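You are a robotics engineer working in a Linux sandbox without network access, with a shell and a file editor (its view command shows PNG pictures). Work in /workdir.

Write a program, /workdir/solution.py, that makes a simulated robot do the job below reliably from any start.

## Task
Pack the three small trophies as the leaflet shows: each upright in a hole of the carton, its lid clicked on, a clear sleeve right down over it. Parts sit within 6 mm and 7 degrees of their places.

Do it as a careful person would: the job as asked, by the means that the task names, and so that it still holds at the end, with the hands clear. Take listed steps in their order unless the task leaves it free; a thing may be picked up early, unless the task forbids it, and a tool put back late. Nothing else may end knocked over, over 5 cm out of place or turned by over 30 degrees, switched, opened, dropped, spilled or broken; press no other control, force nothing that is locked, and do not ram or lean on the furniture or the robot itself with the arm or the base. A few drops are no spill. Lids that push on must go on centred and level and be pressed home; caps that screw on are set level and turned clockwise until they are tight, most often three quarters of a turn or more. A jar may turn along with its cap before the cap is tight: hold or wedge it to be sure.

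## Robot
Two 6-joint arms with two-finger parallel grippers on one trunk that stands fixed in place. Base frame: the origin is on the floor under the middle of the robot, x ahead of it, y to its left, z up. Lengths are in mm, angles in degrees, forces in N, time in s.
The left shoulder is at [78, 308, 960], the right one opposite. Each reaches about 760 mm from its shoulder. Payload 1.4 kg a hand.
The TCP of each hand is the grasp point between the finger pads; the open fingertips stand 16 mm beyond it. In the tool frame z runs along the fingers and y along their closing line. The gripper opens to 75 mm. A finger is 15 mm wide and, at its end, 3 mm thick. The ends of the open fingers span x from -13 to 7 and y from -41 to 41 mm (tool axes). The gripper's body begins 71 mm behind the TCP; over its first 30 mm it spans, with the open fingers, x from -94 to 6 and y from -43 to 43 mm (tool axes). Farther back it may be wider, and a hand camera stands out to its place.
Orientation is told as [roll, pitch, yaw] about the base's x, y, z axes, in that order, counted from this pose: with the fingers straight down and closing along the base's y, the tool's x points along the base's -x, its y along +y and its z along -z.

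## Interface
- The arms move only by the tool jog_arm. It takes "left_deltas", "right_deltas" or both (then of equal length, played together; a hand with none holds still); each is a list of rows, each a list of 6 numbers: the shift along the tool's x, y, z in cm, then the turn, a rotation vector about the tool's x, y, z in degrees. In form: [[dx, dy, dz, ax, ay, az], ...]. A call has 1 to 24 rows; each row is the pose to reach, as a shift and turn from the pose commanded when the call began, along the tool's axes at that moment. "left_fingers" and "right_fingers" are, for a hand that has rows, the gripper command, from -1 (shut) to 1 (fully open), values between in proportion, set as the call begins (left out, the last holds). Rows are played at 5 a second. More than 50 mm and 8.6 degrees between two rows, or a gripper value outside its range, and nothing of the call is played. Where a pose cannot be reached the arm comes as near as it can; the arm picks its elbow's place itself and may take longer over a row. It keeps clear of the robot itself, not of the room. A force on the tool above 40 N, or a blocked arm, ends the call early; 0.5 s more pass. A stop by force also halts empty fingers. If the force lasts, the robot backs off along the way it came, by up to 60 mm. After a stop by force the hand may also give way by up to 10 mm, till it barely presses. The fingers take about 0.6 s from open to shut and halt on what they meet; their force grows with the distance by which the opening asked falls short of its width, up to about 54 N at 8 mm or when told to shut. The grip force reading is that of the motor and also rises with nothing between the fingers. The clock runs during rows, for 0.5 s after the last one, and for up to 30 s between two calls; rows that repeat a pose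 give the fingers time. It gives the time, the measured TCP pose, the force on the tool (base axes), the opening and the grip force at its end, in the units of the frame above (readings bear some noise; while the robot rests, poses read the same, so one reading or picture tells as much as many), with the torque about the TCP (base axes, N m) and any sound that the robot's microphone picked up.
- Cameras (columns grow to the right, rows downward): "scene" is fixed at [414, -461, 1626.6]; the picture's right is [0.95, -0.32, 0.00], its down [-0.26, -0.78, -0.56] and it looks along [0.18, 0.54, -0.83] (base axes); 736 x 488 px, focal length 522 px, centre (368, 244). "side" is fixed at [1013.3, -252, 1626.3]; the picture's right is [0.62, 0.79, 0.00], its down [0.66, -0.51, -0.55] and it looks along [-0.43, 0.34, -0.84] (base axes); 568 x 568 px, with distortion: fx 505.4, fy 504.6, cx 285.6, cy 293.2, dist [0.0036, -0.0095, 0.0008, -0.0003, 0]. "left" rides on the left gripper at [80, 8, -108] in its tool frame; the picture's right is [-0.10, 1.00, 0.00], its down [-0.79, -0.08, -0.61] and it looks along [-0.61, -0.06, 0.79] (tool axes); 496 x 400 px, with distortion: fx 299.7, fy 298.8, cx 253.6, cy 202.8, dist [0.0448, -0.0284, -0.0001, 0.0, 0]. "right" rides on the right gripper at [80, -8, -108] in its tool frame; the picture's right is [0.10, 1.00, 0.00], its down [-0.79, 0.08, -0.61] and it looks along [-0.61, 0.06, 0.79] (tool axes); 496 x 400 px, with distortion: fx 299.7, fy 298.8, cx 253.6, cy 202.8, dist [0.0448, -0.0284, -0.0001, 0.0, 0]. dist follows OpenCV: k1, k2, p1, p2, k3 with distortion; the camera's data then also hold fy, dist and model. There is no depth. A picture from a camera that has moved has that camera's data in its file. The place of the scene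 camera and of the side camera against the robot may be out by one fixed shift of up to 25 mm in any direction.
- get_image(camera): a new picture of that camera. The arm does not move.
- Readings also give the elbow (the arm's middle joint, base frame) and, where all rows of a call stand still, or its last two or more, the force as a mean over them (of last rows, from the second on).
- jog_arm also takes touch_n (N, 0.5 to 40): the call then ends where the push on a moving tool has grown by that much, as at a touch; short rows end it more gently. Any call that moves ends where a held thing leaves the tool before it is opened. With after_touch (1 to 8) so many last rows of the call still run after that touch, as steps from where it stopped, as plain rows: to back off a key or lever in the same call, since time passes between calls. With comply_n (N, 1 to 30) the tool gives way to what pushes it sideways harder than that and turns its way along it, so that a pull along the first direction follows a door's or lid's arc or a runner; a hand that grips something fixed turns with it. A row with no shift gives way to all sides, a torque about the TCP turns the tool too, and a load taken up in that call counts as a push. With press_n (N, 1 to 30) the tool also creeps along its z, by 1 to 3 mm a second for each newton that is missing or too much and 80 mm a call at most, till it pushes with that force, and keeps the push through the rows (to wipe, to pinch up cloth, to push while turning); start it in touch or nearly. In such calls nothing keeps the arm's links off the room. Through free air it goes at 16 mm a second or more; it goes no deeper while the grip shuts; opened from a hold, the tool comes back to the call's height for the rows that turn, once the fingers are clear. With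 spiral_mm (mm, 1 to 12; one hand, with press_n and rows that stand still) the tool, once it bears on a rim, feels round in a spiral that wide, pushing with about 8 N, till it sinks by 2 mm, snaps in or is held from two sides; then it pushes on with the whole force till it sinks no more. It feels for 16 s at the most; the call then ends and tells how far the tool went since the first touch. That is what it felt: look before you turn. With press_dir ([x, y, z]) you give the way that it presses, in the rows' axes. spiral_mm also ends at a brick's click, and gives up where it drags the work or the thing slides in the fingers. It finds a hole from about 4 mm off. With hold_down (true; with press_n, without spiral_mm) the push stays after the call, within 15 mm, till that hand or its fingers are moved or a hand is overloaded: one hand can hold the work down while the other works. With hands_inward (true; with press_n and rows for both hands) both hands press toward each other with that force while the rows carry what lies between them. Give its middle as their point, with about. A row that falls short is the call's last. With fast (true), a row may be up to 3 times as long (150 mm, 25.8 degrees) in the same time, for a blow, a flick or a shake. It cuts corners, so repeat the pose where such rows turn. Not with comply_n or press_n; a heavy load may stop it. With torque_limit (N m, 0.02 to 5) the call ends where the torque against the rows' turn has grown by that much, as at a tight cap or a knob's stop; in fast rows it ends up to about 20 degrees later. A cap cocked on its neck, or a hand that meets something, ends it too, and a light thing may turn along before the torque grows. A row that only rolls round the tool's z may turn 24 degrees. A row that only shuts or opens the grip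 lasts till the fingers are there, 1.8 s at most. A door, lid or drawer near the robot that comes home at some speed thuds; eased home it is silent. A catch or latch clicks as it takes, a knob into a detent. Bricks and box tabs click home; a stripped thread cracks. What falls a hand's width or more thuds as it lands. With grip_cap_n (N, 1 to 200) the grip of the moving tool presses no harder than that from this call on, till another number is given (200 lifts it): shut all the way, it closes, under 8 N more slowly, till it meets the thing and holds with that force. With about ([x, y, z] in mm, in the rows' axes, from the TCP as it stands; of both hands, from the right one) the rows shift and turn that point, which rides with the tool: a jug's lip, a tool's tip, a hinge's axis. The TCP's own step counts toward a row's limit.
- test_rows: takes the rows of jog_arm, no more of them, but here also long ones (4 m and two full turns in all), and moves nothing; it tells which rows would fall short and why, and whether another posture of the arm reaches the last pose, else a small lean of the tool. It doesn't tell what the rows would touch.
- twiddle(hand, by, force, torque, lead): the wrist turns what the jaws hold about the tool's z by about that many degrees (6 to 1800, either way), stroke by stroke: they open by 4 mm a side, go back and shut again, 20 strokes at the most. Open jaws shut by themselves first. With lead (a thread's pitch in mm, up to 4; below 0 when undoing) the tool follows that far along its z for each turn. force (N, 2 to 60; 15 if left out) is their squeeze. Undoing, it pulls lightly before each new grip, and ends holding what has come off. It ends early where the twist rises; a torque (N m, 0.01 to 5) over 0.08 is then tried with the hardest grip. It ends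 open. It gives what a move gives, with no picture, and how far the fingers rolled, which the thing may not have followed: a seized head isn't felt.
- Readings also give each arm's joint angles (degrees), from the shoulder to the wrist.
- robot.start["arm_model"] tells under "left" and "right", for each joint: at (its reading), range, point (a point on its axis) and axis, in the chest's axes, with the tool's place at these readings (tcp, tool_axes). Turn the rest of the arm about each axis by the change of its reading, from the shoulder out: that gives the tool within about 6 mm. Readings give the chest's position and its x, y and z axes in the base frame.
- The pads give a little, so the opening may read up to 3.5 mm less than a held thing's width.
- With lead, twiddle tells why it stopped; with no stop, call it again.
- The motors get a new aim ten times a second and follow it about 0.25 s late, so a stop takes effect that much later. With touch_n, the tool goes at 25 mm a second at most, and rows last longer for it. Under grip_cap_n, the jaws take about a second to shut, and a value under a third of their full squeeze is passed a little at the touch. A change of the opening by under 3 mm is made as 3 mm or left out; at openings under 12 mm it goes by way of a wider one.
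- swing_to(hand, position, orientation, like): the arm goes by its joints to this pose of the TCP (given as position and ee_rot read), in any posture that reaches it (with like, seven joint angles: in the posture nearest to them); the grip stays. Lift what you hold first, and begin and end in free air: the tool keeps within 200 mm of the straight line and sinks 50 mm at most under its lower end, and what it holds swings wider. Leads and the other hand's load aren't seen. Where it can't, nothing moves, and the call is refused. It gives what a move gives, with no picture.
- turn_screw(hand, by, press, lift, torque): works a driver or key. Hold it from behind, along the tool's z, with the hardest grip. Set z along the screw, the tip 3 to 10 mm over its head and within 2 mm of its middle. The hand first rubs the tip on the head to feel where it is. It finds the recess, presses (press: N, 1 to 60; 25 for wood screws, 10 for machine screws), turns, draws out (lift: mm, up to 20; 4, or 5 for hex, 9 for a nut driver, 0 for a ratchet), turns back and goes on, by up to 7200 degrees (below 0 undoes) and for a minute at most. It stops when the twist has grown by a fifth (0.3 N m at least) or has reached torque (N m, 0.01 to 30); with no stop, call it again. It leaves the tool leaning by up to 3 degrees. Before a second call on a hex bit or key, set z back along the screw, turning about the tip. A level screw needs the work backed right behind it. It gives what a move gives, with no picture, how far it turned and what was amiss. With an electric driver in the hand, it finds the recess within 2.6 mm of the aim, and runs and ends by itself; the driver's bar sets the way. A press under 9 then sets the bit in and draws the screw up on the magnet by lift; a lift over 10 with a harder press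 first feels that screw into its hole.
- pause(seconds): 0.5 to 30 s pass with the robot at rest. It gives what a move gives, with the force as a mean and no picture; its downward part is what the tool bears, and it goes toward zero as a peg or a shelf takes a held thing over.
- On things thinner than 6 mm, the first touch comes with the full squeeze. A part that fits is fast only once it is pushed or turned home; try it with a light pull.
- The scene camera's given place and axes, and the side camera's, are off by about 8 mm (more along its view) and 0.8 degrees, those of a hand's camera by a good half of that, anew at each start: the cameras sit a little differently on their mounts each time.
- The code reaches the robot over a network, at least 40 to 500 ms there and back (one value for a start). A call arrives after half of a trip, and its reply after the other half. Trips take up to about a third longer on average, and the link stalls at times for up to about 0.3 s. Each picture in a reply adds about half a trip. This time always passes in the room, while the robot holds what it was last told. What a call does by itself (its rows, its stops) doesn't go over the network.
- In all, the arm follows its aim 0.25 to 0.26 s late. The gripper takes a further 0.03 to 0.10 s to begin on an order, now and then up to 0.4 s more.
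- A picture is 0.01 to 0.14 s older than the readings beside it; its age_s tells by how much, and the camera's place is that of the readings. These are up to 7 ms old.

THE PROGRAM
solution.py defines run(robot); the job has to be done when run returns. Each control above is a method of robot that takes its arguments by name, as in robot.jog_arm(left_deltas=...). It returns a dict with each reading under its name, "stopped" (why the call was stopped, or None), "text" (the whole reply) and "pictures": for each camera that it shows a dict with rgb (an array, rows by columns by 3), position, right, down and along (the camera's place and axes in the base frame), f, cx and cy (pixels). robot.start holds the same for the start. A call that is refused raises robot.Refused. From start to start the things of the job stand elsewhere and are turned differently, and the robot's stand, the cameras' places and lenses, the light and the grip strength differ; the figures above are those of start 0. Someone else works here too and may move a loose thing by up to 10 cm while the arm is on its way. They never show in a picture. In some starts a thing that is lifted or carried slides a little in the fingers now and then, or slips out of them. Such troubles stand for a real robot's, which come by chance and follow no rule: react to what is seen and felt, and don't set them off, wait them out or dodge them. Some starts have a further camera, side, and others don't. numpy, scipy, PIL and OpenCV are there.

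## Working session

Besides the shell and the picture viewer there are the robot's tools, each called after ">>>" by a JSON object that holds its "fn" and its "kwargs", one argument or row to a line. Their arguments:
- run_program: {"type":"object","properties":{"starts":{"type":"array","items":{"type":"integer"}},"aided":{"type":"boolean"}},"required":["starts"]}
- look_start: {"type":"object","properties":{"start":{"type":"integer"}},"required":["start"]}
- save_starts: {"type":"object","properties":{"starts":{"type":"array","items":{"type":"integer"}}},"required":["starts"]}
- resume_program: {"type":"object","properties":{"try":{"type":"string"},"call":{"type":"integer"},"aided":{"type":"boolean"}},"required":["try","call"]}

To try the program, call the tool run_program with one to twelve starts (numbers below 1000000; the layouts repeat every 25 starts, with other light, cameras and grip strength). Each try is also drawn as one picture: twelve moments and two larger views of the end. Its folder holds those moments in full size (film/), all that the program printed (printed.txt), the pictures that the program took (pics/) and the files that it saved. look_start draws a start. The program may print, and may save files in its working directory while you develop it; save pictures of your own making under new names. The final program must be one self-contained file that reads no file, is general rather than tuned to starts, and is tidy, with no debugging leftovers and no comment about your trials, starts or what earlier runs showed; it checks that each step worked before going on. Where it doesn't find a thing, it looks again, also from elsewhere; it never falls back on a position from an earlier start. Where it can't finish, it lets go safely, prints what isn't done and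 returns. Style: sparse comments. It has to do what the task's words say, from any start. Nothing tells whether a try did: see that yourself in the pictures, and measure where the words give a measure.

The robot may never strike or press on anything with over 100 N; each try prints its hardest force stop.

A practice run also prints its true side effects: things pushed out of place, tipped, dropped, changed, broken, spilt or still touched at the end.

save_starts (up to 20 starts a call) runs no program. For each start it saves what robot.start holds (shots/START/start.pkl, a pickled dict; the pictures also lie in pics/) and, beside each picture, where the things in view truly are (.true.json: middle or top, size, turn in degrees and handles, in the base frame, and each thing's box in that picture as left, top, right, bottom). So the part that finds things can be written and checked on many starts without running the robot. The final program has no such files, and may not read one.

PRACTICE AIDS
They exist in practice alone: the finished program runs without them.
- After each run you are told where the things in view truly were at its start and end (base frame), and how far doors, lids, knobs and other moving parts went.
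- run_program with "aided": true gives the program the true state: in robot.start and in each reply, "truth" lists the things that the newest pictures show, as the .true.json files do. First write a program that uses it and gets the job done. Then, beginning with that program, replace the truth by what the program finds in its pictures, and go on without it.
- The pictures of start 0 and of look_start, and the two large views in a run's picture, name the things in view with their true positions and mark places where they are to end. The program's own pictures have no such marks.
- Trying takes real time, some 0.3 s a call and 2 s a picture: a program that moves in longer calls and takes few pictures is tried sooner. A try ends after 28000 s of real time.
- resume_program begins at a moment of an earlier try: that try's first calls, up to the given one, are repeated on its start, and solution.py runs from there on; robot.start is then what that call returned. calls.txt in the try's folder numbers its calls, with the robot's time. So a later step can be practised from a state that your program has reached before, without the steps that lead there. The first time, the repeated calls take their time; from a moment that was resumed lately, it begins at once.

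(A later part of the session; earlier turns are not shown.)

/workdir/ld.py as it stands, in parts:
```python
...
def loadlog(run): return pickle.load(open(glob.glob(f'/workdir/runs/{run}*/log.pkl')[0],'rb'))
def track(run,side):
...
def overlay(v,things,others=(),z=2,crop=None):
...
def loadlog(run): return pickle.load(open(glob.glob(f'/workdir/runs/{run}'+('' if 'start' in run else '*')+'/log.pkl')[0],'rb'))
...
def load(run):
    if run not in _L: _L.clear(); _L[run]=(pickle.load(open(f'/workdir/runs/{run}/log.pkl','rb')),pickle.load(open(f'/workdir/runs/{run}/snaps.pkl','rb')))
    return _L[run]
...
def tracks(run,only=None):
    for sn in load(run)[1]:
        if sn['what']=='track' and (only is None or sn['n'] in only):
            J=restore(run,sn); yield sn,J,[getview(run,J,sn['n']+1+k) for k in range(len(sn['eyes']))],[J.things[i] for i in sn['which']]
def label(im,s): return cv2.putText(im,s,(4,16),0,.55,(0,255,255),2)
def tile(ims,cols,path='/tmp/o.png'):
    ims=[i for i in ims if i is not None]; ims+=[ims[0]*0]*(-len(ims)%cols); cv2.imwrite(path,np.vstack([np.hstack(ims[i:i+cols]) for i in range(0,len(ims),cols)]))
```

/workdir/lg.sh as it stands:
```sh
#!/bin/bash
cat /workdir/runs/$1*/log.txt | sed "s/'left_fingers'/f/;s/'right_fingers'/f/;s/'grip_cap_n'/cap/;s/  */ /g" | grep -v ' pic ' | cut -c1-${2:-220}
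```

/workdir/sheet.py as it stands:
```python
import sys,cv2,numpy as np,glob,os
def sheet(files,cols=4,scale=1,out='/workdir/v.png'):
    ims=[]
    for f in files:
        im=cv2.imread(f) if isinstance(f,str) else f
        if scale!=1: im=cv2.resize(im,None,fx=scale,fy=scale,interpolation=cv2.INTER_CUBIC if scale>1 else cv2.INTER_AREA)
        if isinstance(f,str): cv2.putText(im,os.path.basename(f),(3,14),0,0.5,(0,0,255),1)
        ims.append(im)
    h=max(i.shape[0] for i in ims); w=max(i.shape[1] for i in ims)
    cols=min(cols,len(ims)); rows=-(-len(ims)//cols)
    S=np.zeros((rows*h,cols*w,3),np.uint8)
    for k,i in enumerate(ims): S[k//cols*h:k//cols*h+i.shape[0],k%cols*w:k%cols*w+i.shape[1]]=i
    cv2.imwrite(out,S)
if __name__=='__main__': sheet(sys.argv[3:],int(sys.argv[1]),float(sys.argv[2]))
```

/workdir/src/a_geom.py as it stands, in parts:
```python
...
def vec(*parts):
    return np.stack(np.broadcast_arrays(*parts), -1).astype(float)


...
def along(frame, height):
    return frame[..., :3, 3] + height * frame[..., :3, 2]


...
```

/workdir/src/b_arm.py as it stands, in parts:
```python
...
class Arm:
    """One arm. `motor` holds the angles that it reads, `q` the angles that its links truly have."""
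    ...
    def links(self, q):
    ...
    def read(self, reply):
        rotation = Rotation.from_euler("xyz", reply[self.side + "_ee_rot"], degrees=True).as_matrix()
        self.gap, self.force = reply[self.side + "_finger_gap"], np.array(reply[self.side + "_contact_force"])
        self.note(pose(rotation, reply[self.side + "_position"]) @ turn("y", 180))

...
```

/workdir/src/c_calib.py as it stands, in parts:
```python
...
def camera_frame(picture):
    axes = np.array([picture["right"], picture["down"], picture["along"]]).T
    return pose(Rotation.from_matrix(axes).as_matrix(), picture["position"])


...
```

View /tmp/o.png

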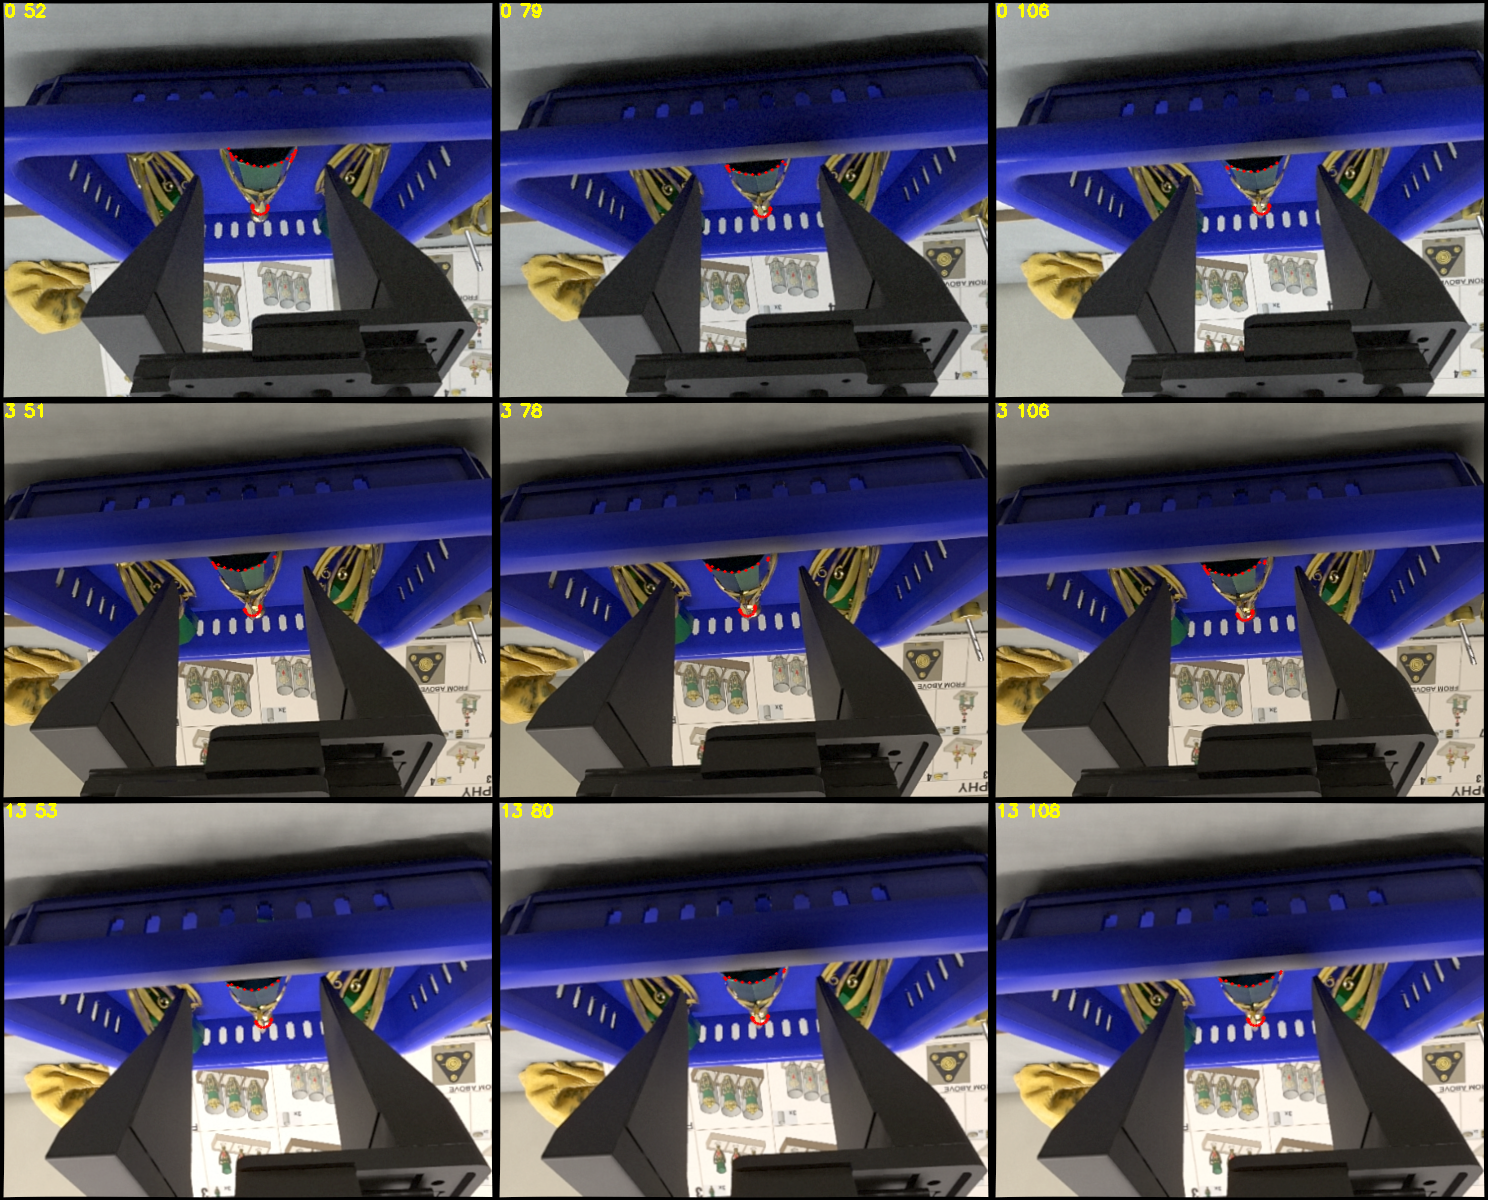

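```bash
cd /workdir && cat > sh.py <<'EOF'
# sh.py run [track numbers] zoom/crop : overlays of the logged results
exec(open('ld.py').read())
ims=[]; crop=int(sys.argv[3]) if len(sys.argv)>3 else None
for sn,J,V,T in tracks(sys.argv[1],eval(sys.argv[2])):
    for t,f in zip(T,sn['after']): t.frame=f
    for v in V:
        im=overlay(v,T[:1] if crop else T,J.things,3 if crop else 1,crop)
        if im is not None: ims.append(label(im,f'{sn["n"]} {v.arm.side}'))
tile(ims,4 if len(ims)>3 else len(ims))
EOF
python3 sh.py 020_start2 "[83,93,102,118,125,154]"; ./lg.sh 020_start2 | sed -n '/#92 /,/#129 /p' | grep '^ #'
```

```text
 #92 t=200.7 r 9 p [505.4, 249.9, 939.1] F [-2.5, -2.6, -0.3] gap 44.6 24.1 
 #93 t=204.6 l 15 {f: 1.0} p [423.4, 335.8, 849.0] F [0.0, 0.3, 1.8] gap 74.6 0.1 
 #96 t=206.7 r 1 p [504.4, 250.5, 939.4] F [3.6, 2.3, -1.6] gap 44.6 24.1 
 #97 t=207.7 r 1 p [503.5, 248.1, 938.6] F [3.5, 3.1, -0.7] gap 44.6 24.4 
 #98 t=208.7 r 1 p [506.1, 247.0, 940.7] F [7.2, 8.7, -0.2] gap 44.6 24.6 
 #99 t=209.7 r 1 p [505.3, 248.6, 942.4] F [-1.2, -1.7, 0.9] gap 44.6 24.7 
 #102 t=212.3 r 4 p [504.2, 246.5, 914.9] F [-8.2, -7.9, 2.9] gap 44.6 24.9 
 #105 t=215.1 r 5 p [507.0, 253.2, 918.0] F [-0.8, -0.8, 0.0] gap 44.6 24.5 
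 #106 t=216.1 r 1 p [507.0, 255.2, 925.2] F [-0.6, -2.0, -0.5] gap 44.6 24.2 
 #107 t=217.1 r 1 p [506.6, 255.4, 927.4] F [0.4, 1.4, 1.0] gap 44.6 23.9 
 #108 t=218.1 r 1 p [505.9, 255.1, 927.2] F [-1.5, -1.4, 0.4] gap 44.6 23.7 
 #109 t=219.4 r 1 p [504.9, 255.3, 926.7] F [-7.1, -8.2, 1.6] gap 44.6 24.2 
 #110 t=220.4 r 1 p [506.7, 254.5, 928.1] F [-8.0, -8.0, 0.7] gap 44.6 24.1 
 #113 t=222.6 r 2 p [507.9, 252.9, 925.5] F [2.6, 3.5, 0.4] gap 44.6 24.2 
 #114 t=223.6 r 1 p [508.6, 252.1, 924.1] F [6.0, 5.7, 0.3] gap 44.6 23.8 
 #115 t=224.6 r 1 p [508.3, 251.7, 922.5] F [0.0, 0.0, -0.2] gap 44.6 24.2 
 #116 t=225.6 r 1 p [508.2, 251.9, 922.4] F [-0.2, -1.1, -0.1] gap 44.6 24.1 
 #117 t=226.6 r 1 p [507.8, 252.0, 922.1] F [2.6, 2.0, 0.2] gap 44.6 24.1 
 #118 t=227.6 r 1 p [507.1, 252.8, 921.8] F [-2.5, -2.9, -1.2] gap 44.6 24.4 
 #121 t=229.7 r 1 p [507.4, 253.6, 924.1] F [-3.4, -3.4, -0.8] gap 44.6 24.1 
 #122 t=230.6 r 1 p [507.8, 253.2, 922.1] F [-2.5, -1.6, 1.1] gap 44.6 23.8 
 #123 t=231.7 r 1 p [508.4, 253.6, 916.5] F [-0.5, -1.0, 1.1] gap 44.6 24.3 
 #124 t=232.7 r 1 p [506.6, 254.5, 914.3] F [5.9, 5.5, 1.0] gap 44.6 24.4 
 #125 t=234.3 r 4 p [507.3, 253.3, 894.7] F [-2.3, -2.5, 1.7] gap 44.4 23.4 
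 #128 t=237.3 r 6 p [507.1, 252.1, 937.0] F [1.0, 0.0, 0.5] gap 44.4 23.6 
 #129 t=241.1 l 15 p [347.9, 364.0, 1105.2] F [-0.1, -0.2, -2.2] gap 74.6 0.0 
```

View /tmp/o.png

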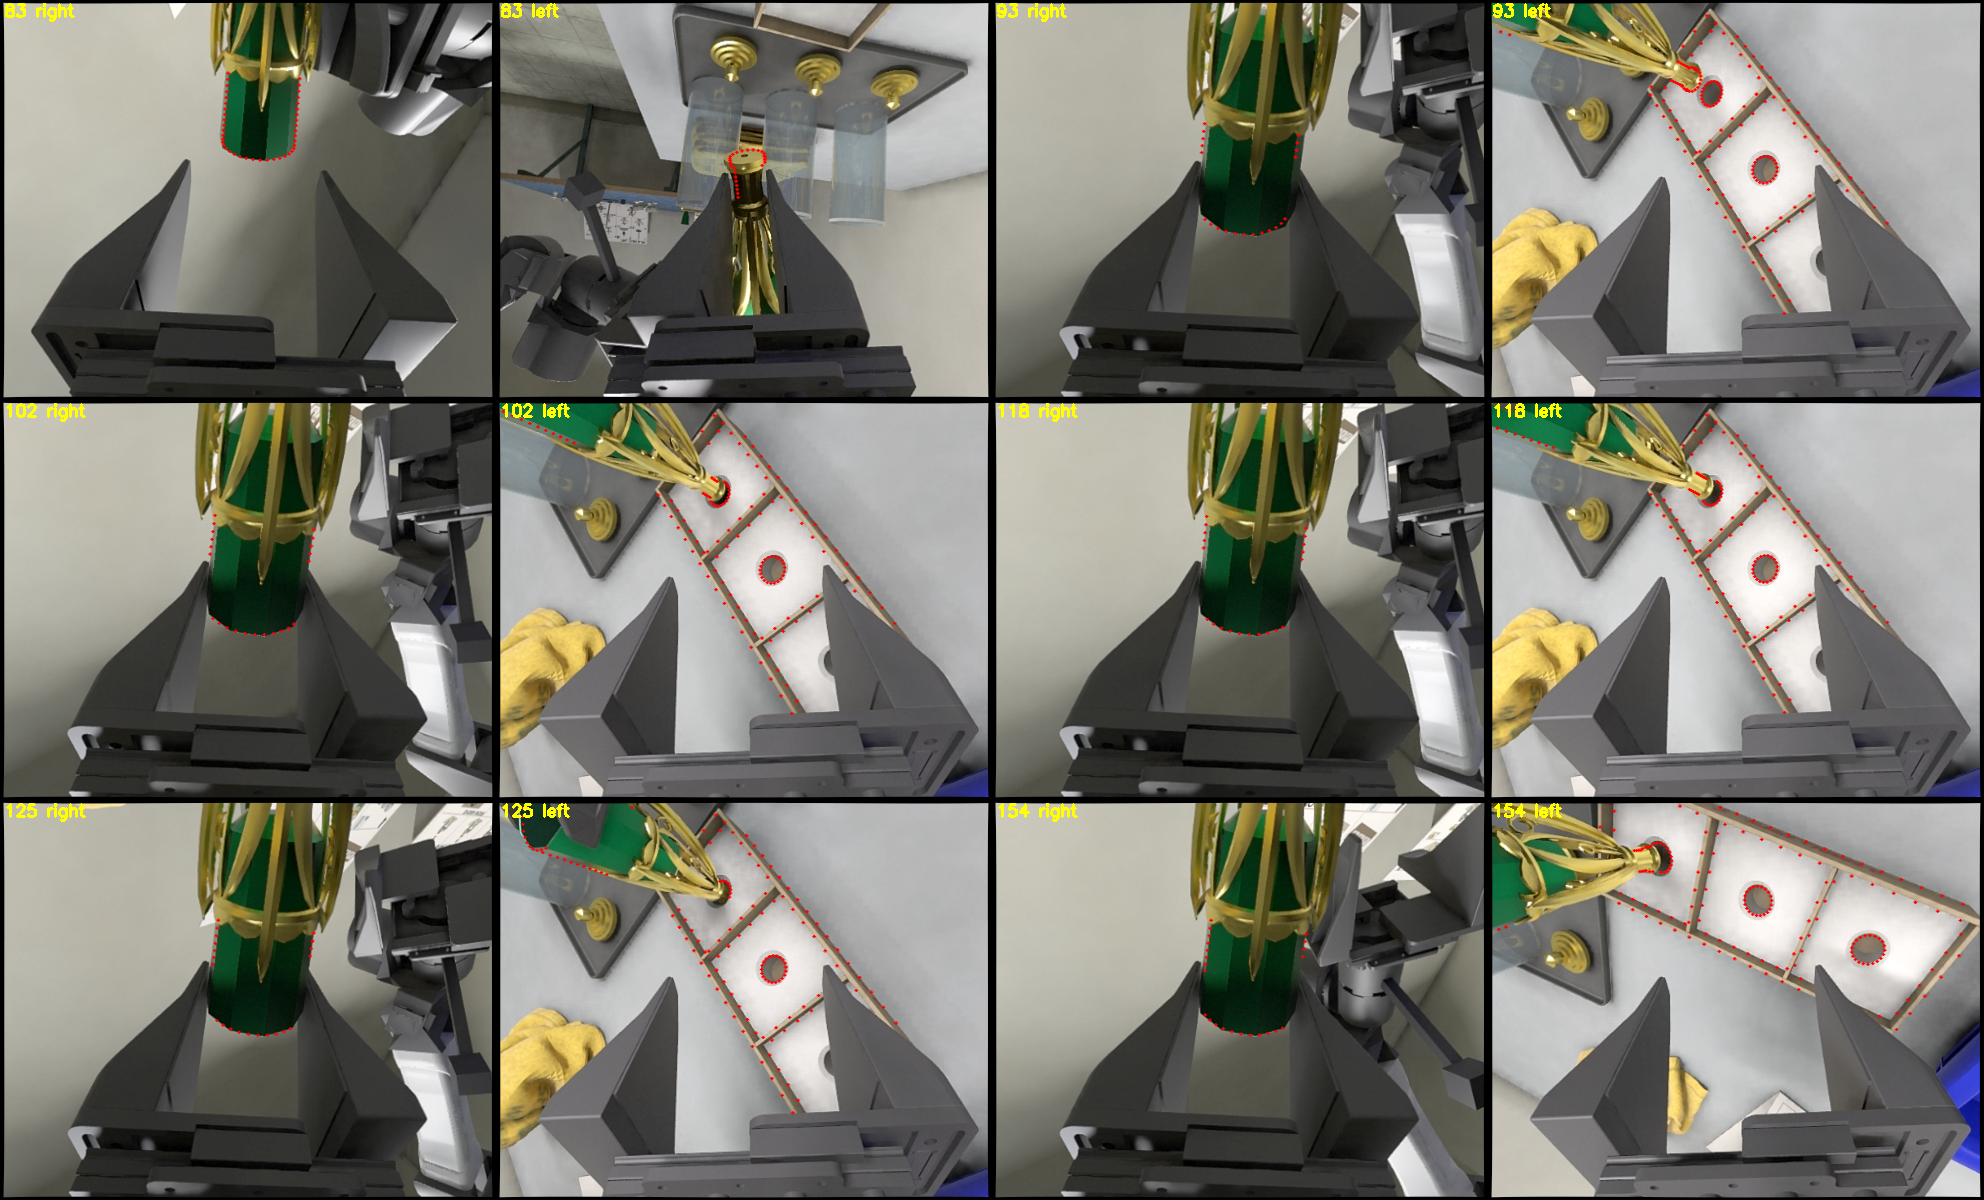

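```bash
cd /workdir && cat > /tmp/t.py <<'EOF'
exec(open('ld.py').read())
ims=[]
def crop(v,x,y,h): 
    im=np.uint8(255*(v.rgb[...,::-1]/255.)**.6); k=640/(2*h); return cv2.warpAffine(im,np.array([[k,0,320-k*x],[0,k,320-k*y]]),(640,640),flags=cv2.INTER_CUBIC)
D={sn['n']:V for sn,J,V,T in tracks('020_start2')}; print(list(D))
tile([crop(D[83][0],258,80,90),crop(D[93][0],258,120,125),crop(D[83][1],250,225,90),crop(D[75][0],255,190,120),crop(D[93][1],120,70,120),crop(D[125][1],130,70,120)],3)
EOF
python3 /tmp/t.py
```

```text
[75, 83, 93, 99, 102, 110, 118, 125, 143, 151, 154, 175, 178, 185, 190, 198, 205]
```

View /tmp/o.png

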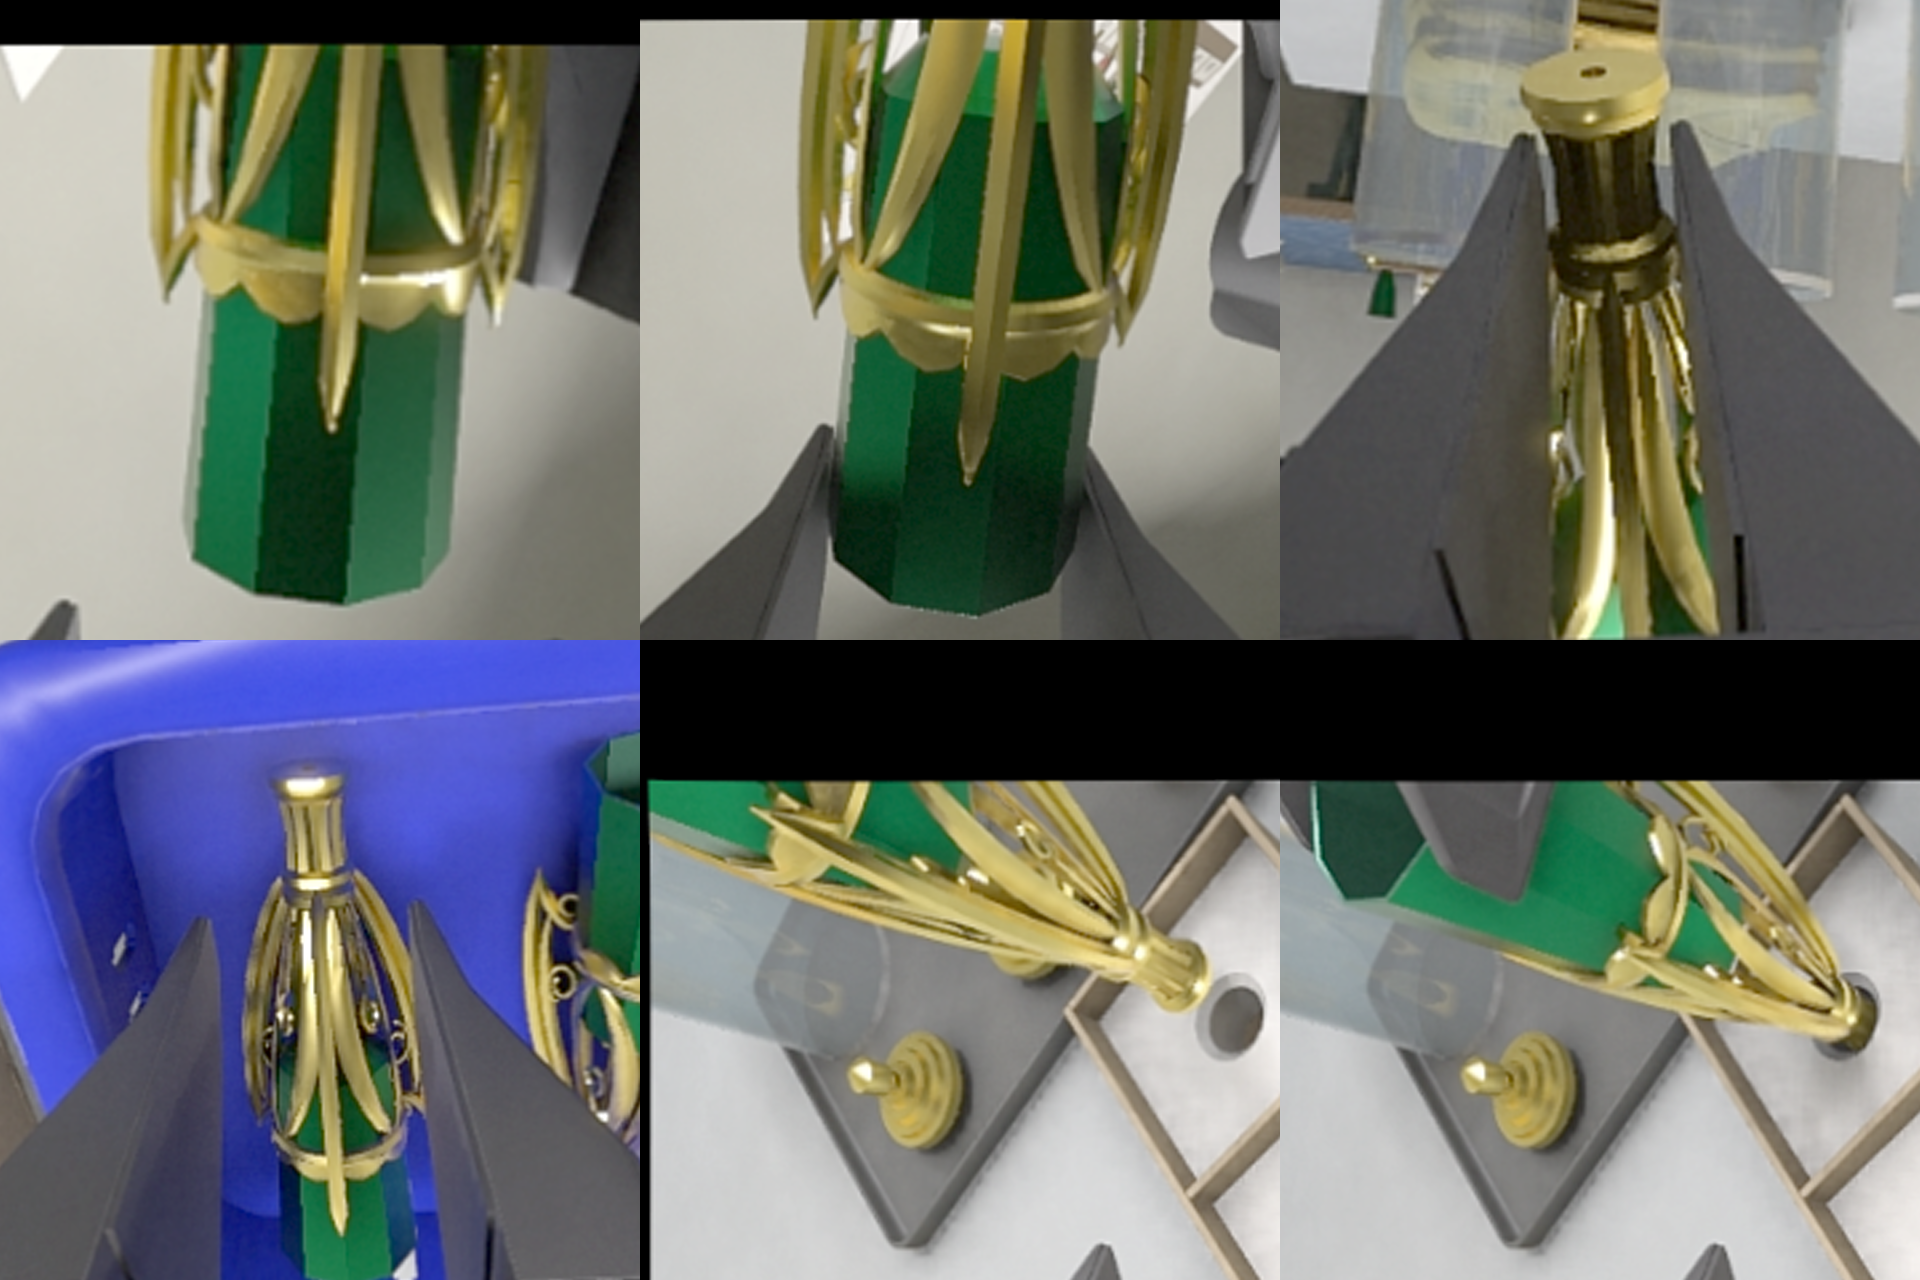

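```bash
cd /workdir && cat > lag.py <<'EOF'
exec(open('ld.py').read())
def grav(a,q):
    axes,at=a.axes(q); c=[at[0],(at[1]+at[2])/2,(at[2]+at[3])/2,(at[3]+at[4])/2,at[4],along(a.links(q)[-1],76)]; w=vec(0,0,-9.81e-3*a.MASSES)
    return np.array([axes[i]@np.cross(c[i:]-at[i],w[i:]).sum(0) for i in range(6)])
D={}
for run in sys.argv[1:]:
  for side in ('left','right'):
    a=Arm(types.SimpleNamespace(start=loadlog(run)[0]),side); last=a.motor; la=a.motor; R=[]
    for i,r,aim,motor,tau in track(run,side):
        if r['stopped'] or 'out of reach' in r['text']: break
        R.append([aim,motor,motor-last,grav(a,motor),tau,aim-la,np.full(6,len(r['call'][1][side+'_deltas']))]); last=motor; la=aim
    D[run,side]=np.array(R)
pickle.dump(D,open('/tmp/lag.pkl','wb'))
import matplotlib; matplotlib.use('Agg'); import matplotlib.pyplot as P
EOF
python3 lag.py 020_start0 020_start2 020_start3 020_start13 019_start2 019_start3 019_start13 2>&1 | tail -1
cat > /tmp/t.py <<'EOF'
import pickle,numpy as np
np.set_printoptions(suppress=True,precision=2,linewidth=200)
D=pickle.load(open('/tmp/lag.pkl','rb'))
R=D['020_start2','right']
for aim,m,dm,g,tau,da,n in R[-48:]: print(int(n[0]),'daim',da[:5],'dmot',dm[:5],'lag',(aim-m)[:5],'tau',-tau[:5])
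print(g)
EOF
python3 /tmp/t.py | sed 's/  */ /g'
```

```text
ModuleNotFoundError: No module named 'matplotlib'
1 daim [-0.09 0.24 -0.24 -0.03 -0.01] dmot [-0.18 0.07 -0.3 0.05 -0.18] lag [ 0.11 -0.12 -0.19 -0.44 -0.01] tau [-0.87 0.18 -1.3 -0.37 0.91]
2 daim [-0.61 0.92 0.33 -0.58 -0.5 ] dmot [-0.35 0.5 -0.07 -0.73 -0.38] lag [-0.16 0.3 0.2 -0.29 -0.13] tau [-0.09 0.31 0.71 0.19 -0.3 ]
1 daim [-0.05 0. 0.19 -0.08 0.06] dmot [-0.11 0.14 0.05 -0.17 -0.11] lag [-0.09 0.16 0.35 -0.2 0.04] tau [ 0.74 0.42 1.29 0.4 -0.68]
1 daim [ 0.06 -0.14 0.14 0.09 0.17] dmot [ 0. -0.04 0.11 0.34 0.1 ] lag [-0.04 0.07 0.38 -0.45 0.11] tau [ 0.03 -0.11 -0.06 -0.01 -0.03]
1 daim [ 0.06 -0.1 0.04 -0.23 0.09] dmot [-0. 0.06 -0.12 0.1 -0.1 ] lag [ 0.02 -0.09 0.54 -0.78 0.3 ] tau [ 0.37 -0.05 -0.13 -0.02 -0.01]
1 daim [ 0.06 -0.15 0.16 -0.33 0.17] dmot [ 0.14 -0.13 0.56 -0.7 0.54] lag [-0.05 -0.11 0.13 -0.41 -0.08] tau [ 0.54 0.28 0.61 0.23 -0.32]
1 daim [ 0.06 -0.04 -0.4 0.35 -0.31] dmot [ 0.06 0.12 -0.15 0.03 -0.13] lag [-0.06 -0.27 -0.12 -0.1 -0.25] tau [-0.1 -0.98 -1.13 -0.47 0.27]
1 daim [ 0.1 0.12 -0.52 0.58 0.11] dmot [ 0.01 -0.02 -0.57 0.63 -0.19] lag [ 0.04 -0.14 -0.07 -0.15 0.04] tau [-0.32 -0.7 -1.06 -0.4 0.35]
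1 daim [ 0.1 0.38 0.29 -0.38 0.38] dmot [-0.01 0.09 0.01 0.23 0.1 ] lag [ 0.15 0.16 0.22 -0.76 0.32] tau [-0.67 0.6 0. 0.04 0.33]
1 daim [ 0.11 0.68 0.31 -1. 0.3 ] dmot [ 0.08 0.77 0.19 -1.37 0.48] lag [ 0.17 0.07 0.33 -0.39 0.14] tau [0.14 0.64 0.26 0.11 0.06]
1 daim [ 0.08 0.3 0.12 -0.07 -0.14] dmot [ 0.17 0.13 0.29 -0.42 0.07] lag [ 0.09 0.24 0.16 -0.05 -0.07] tau [ 0.78 0.94 1.59 0.52 -0.64]
4 daim [-0.32 2.24 -0.6 -1.69 -0.25] dmot [-0.14 2.13 -0.3 -0.95 -0.14] lag [-0.1 0.35 -0.14 -0.78 -0.17] tau [-0.19 0.91 0.15 0.15 0.3 ]
6 daim [ 0.03 -6.47 -0.47 7.31 0.13] dmot [-0.07 -5.29 -0.56 6.77 -0.07] lag [-0. -0.82 -0.05 -0.24 0.04] tau [ 0.57 0.42 0.39 0.21 -0.17]
2 daim [ 1.24 -2.45 3.88 0.05 4.52] dmot [ 1.12 -2.54 3.35 0.03 4.57] lag [ 0.11 -0.73 0.49 -0.23 -0.02] tau [ 2.22 -0.21 1.81 0.62 -1.2 ]
3 daim [-0.56 0.45 3.03 -6.51 -0.25] dmot [-0.31 0.03 3.32 -6.01 -0.14] lag [-0.14 -0.31 0.2 -0.72 -0.13] tau [-0.31 -0.04 -0.64 -0.21 0.26]
1 daim [-0.1 -0.19 0. -0.52 -0. ] dmot [-0.14 0.04 -0.01 -0.45 -0.14] lag [-0.1 -0.53 0.22 -0.8 0.01] tau [-1.14 1.9 1.6 0.65 0.05]
1 daim [ 0.04 -0.22 0.01 -0.07 0.11] dmot [ 0.04 -0.13 0.03 -0.29 0.14] lag [-0.11 -0.63 0.2 -0.59 -0.01] tau [-0.33 -0.36 -0.36 -0.19 0.09]
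1 daim [ 0.04 -0.12 -0.01 0.21 0.01] dmot [ 0.01 -0.11 -0.01 0.06 0.01] lag [-0.08 -0.64 0.2 -0.43 -0.01] tau [-0.18 0. 0.24 0.06 -0.09]
1 daim [ 0.04 -0.02 -0. 0.16 0. ] dmot [ 0.04 -0.03 0.08 -0.04 0.05] lag [-0.08 -0.64 0.11 -0.24 -0.05] tau [ 0.03 -0.02 0.52 0.14 -0.22]
1 daim [ 0.04 0.01 -0.09 0.19 -0.03] dmot [-0. 0. 0. -0.01 -0. ] lag [-0.04 -0.63 0.02 -0.04 -0.08] tau [ 0.94 0.12 0.57 0.18 -0.39]
4 daim [ 0.22 3.51 0.4 -3.07 0.26] dmot [ 0.18 2.61 0.1 -2.35 0.08] lag [ 0. 0.27 0.33 -0.76 0.1 ] tau [-0.11 -0.13 0.04 -0.03 -0.05]
1 daim [ 0.24 0.37 -1. 1. 0.23] dmot [ 0.13 0.47 -0.49 0.32 0.02] lag [ 0.12 0.16 -0.19 -0.08 0.31] tau [-0.25 0.19 -0.73 -0.13 0.42]
1 daim [ 0.13 0.19 -1. 1. 0.24] dmot [ 0.19 0.04 -0.91 1.11 0.7 ] lag [ 0.05 0.31 -0.28 -0.19 -0.16] tau [-0.03 -0.27 -0.45 -0.15 0.14]
1 daim [-0.07 0.54 -0.4 0.85 -0.46] dmot [-0.11 0.52 -0.58 0.68 -0.5 ] lag [ 0.09 0.34 -0.11 -0.03 -0.12] tau [-0.19 0.1 0.02 0.05 0.07]
1 daim [-0.06 0.43 0.18 -0.24 -0.02] dmot [ 0.01 0.1 -0.1 0.01 0.01] lag [ 0.02 0.66 0.17 -0.29 -0.15] tau [-0.08 0.64 0.49 0.23 -0.03]
5 daim [-0.11 -4.39 -0.95 4.48 0.13] dmot [-0.03 -3.07 -0.64 4.33 0.08] lag [-0.06 -0.66 -0.15 -0.14 -0.1 ] tau [ 0.95 -0.15 0.33 0.14 -0.38]
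2 daim [-0.37 -0.27 1.17 -1.07 -0.85] dmot [-0.23 -0.1 0.44 -0.48 -0.54] lag [-0.2 -0.83 0.58 -0.73 -0.41] tau [ 0.31 0.68 1.03 0.41 -0.29]
4 daim [-0.03 2.87 0.68 -2.76 0.08] dmot [ 0.01 1.69 0.89 -2.52 -0.01] lag [-0.23 0.35 0.37 -0.97 -0.32] tau [-0.31 1.31 1.03 0.46 -0.03]
1 daim [-0.28 0.2 0.16 -1. -0.3 ] dmot [-0.39 0.39 0.01 -0.94 -0.41] lag [-0.12 0.16 0.52 -1.03 -0.22] tau [-1.77 1.74 -0.45 0.15 1. ]
1 daim [ 0.1 -0.22 0.14 -0.15 0.16] dmot [ 0.09 -0.03 0.44 -0.5 0.2 ] lag [-0.11 -0.03 0.22 -0.68 -0.25] tau [-0.63 0.45 -0.26 -0.02 0.35]
1 daim [ 0.1 -0.19 -0.29 0.35 0.01] dmot [ 0.08 -0.07 0.03 0.02 0.08] lag [-0.09 -0.15 -0.1 -0.35 -0.32] tau [ 0.58 -0.96 -0.12 -0.18 -0.38]
1 daim [ 0.1 -0.13 -0.33 0.33 -0.05] dmot [-0.08 0.15 -0.08 -0.02 -0.18] lag [ 0.09 -0.42 -0.35 -0. -0.19] tau [-0.12 1.26 0.91 0.35 -0.07]
1 daim [ 0.1 -0.26 -0.24 0.35 0.08] dmot [ 0.24 -0.06 -0.35 0.49 0.14] lag [-0.05 -0.62 -0.24 -0.14 -0.25] tau [ 0.02 0.43 -1.24 -0.36 0.66]
1 daim [ 0.05 -0.12 0.08 -0.39 0.07] dmot [-0.03 -0.01 -0.21 -0.39 -0.12] lag [ 0.03 -0.73 0.05 -0.13 -0.05] tau [-0.28 -0.04 0.04 -0.08 0.04]
1 daim [ 0.05 -0.16 0.24 0.05 0.2 ] dmot [-0. -0.1 0.07 0.05 0.11] lag [ 0.08 -0.78 0.22 -0.13 0.04] tau [-0.43 0.44 0.59 0.2 0. ]
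1 daim [ 0.05 -0.07 0.17 0.01 0.11] dmot [-0.01 -0.08 0.29 -0.21 -0.01] lag [ 0.15 -0.78 0.1 0.08 0.17] tau [-0.45 -0.21 -0.46 -0.15 0.21]
3 daim [ 0.04 0.78 -2.68 4.44 -0.01] dmot [ 0.05 0.1 -2.59 4.09 0.02] lag [ 0.14 -0.1 0.02 0.43 0.13] tau [-1.39 0.5 -1.48 -0.43 1.08]
1 daim [ 0.12 -0.1 0.22 0.23 0.09] dmot [ 0.08 -0.06 -0.03 0.4 0.07] lag [ 0.18 -0.14 0.27 0.25 0.15] tau [0.07 0.99 0.62 0.29 0.01]
1 daim [ 0.05 -0.05 0.25 -0.17 0.03] dmot [ 0.09 -0.02 0.03 0.41 -0.01] lag [ 0.15 -0.16 0.49 -0.33 0.2 ] tau [ 0.43 0.07 0.03 0.06 -0.03]
1 daim [-0.03 -0.03 0.22 -0.58 0.04] dmot [-0.02 -0.01 0.37 -0.63 0.08] lag [ 0.14 -0.18 0.34 -0.27 0.17] tau [-0.22 0.09 0.38 0.1 -0.09]
1 daim [-0.03 -0.02 -0.15 0.03 -0.03] dmot [-0. 0.02 -0.04 0.04 -0. ] lag [ 0.11 -0.22 0.23 -0.29 0.14] tau [-0.05 -0.24 -0.38 -0.14 0.12]
1 daim [-0.03 -0.04 -0.11 -0.01 -0.03] dmot [ 0.06 -0.09 -0.02 0.1 0.06] lag [ 0.03 -0.17 0.14 -0.4 0.06] tau [ 1.01 0.23 1.14 0.49 -0.58]
1 daim [-0.12 0.4 -0.1 -0.57 -0.16] dmot [-0.14 0.07 0.12 -0.49 -0.14] lag [ 0.04 0.17 -0.07 -0.47 0.05] tau [ 0.03 0.79 0.53 0.24 -0.03]
1 daim [-0.12 0.73 -0.08 -0.51 -0.07] dmot [-0.08 0.57 -0.04 -0.14 0.11] lag [ 0. 0.32 -0.11 -0.84 -0.13] tau [ 0.41 0.01 -0.42 -0.14 0.09]
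1 daim [-0.11 0.57 0.01 -0.79 -0.15] dmot [-0.05 0.34 -0.13 -0.75 -0.14] lag [-0.07 0.54 0.02 -0.88 -0.14] tau [-0.56 1.63 0.17 0.18 0.48]
1 daim [-0.11 0.61 0.16 -0.45 -0.04] dmot [-0.07 0.76 0.25 -1.11 0.04] lag [-0.11 0.39 -0.07 -0.23 -0.21] tau [ 0.13 0.54 0.37 0.17 -0.09]
3 daim [ 0.2 1.73 -0.12 -1.28 0.15] dmot [ 0.09 2.02 -0.13 -1.44 0.09] lag [ 0. 0.1 -0.05 -0.07 -0.15] tau [-0.62 0.53 -0.29 0. 0.39]
6 daim [-0.04 -6.16 -0.88 6.85 0.07] dmot [ 0. -5.48 -0.63 6.9 -0.01] lag [-0.04 -0.57 -0.31 -0.12 -0.07] tau [ 0.31 -0.26 0.08 0.04 -0.15]
[ 0. 13.57 6.19 1.44 0.02 -0. ]
```

```bash
cd /workdir && sed -i '$d' lag.py && cat > /tmp/t.py <<'EOF'
import pickle,numpy as np
np.set_printoptions(suppress=True,precision=3,linewidth=200)
D=pickle.load(open('/tmp/lag.pkl','rb'))
for j in range(6):
    X=[];Y=[];K=[]
    for k,R in enumerate(D.values()):
        m=(abs(R[:,2,j])>1.5)&(R[:,1,2]>50); s=np.sign(R[m,2,j]); g=R[m,3,j]
        X.append(np.c_[s,s*abs(g),g,np.ones(len(s))]); Y.append((R[m,0]-R[m,1])[:,j]); K+= [k]*m.sum()
    X=np.vstack(X);Y=np.concatenate(Y);K=np.array(K); c=np.linalg.lstsq(X,Y,rcond=1e-3)[0]; r=Y-X@c
    print(j,c,'res',r.std().round(2),'per-run friction',np.array([(r*X[:,0])[K==k].mean() for k in range(len(D))]).round(2),'bias',np.array([r[K==k].mean() for k in range(len(D))]).round(2))
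EOF
python3 /tmp/t.py | sed 's/  */ /g'
cat > /tmp/t.py <<'EOF'
exec(open('ld.py').read())
log=loadlog('020_start2'); A={s:Arm(types.SimpleNamespace(start=log[0]),s) for s in ('left','right')}; out=[]
for i in range(90,len(log)-1):
    r,n=log[i],log[i+1]
    if r['call'][0]=='jog_arm' and n['call'][0]=='get_image':
        s='right' if 'right_deltas' in r['call'][1] else 'left'
        if s in n['pictures']: out.append(((camera_frame(n['pictures'][s])@inv(A[s].nominal_mount))[:3,3]-r[s+'_position']))
print(np.array(out).T.round(1))
EOF
python3 /tmp/t.py
```

```text
0 [ 0.154 0. 0. -0.008] res 0.17 per-run friction [ 0.01 -0.03 -0.04 0.03 0.11 -0.02 0.04 -0.06 -0.03 0.05 0.04 -0.09 0.03 -0.07] bias [-0. -0. 0. -0.05 0.02 0.03 0. -0.07 0. -0.08 0.06 0.1 -0. -0.08]
1 [ 0.098 0.033 -0.004 0.024] res 0.22 per-run friction [ 0.04 -0.02 0. -0.02 0.07 0.03 -0.04 -0.05 -0.02 0.01 0.04 -0.09 0.01 0.06] bias [-0.07 0.01 0.03 -0.06 0.07 -0.01 -0.05 0.12 -0.02 -0.02 0.08 -0.02 -0.09 0.08]
2 [ 0.432 -0.04 0.031 -0.265] res 0.34 per-run friction [ 0.04 -0.03 -0.03 -0.01 0.02 0.02 -0.04 0.05 0.04 -0. 0. 0.01 -0.06 0.02] bias [ 0.06 0.05 -0.06 0.05 -0.01 -0.04 0.05 -0.16 0.03 0.07 -0.12 0. 0.14 -0.04]
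3 [ 0.137 0.059 -0.069 0.06 ] res 0.28 per-run friction [-0.03 -0.07 -0.03 0.05 -0.01 0.06 0.01 0.02 0.03 0.03 -0.04 -0.01 -0.02 0.02] bias [-0.03 0.03 0.05 -0.1 -0.05 0.07 -0.01 0.08 0.01 -0.02 0.05 -0.06 -0.03 -0. ]
4 [ 0.187 0.274 -0.109 -0.042] res 0.16 per-run friction [ 0.03 0.02 -0.03 -0. 0.03 -0.01 0.02 -0.05 -0.01 -0.05 0.05 -0.03 0.03 -0.01] bias [ 0.01 0.02 0. -0.09 0.06 -0.02 -0. -0.01 0. -0.07 0.02 0.05 0.04 -0.06]
5 [ 0.224 0. -0. -0.004] res 0.2 per-run friction [ 0. -0.02 -0.01 0.07 0.03 -0.09 -0.01 0.01 -0.02 0.06 -0. -0.03 -0.02 0.1 ] bias [ 0.03 0. -0.07 -0.05 0.02 0.06 0.06 -0. -0.07 -0.06 0.02 0.12 0. -0.1 ]
[[-0.1  0.1 -0.6 -0.3 -0.3 -0.1  0.1 -0.1 -0.1  0.2 -0.3  0.  -0.3  0.  -0.1  0.5  0.1  0.   0.6 -0.3  0.1 -0.3]
 [-0.3  0.1  0.3 -0.2 -0.1 -0.1  0.1  0.1  0.3  0.4  0.  -0.2  0.3  0.3  0.1 -0.2 -0.5  0.  -0.2  0.3 -0.4  0.1]
 [ 0.4  0.6  0.2 -0.1  0.  -0.   0.1  0.1 -0.1  0.3 -0.2  0.1  0.4 -0.1  0.  -0.3  0.2 -0.1  0.8 -0.4 -0.9 -0.1]]
```

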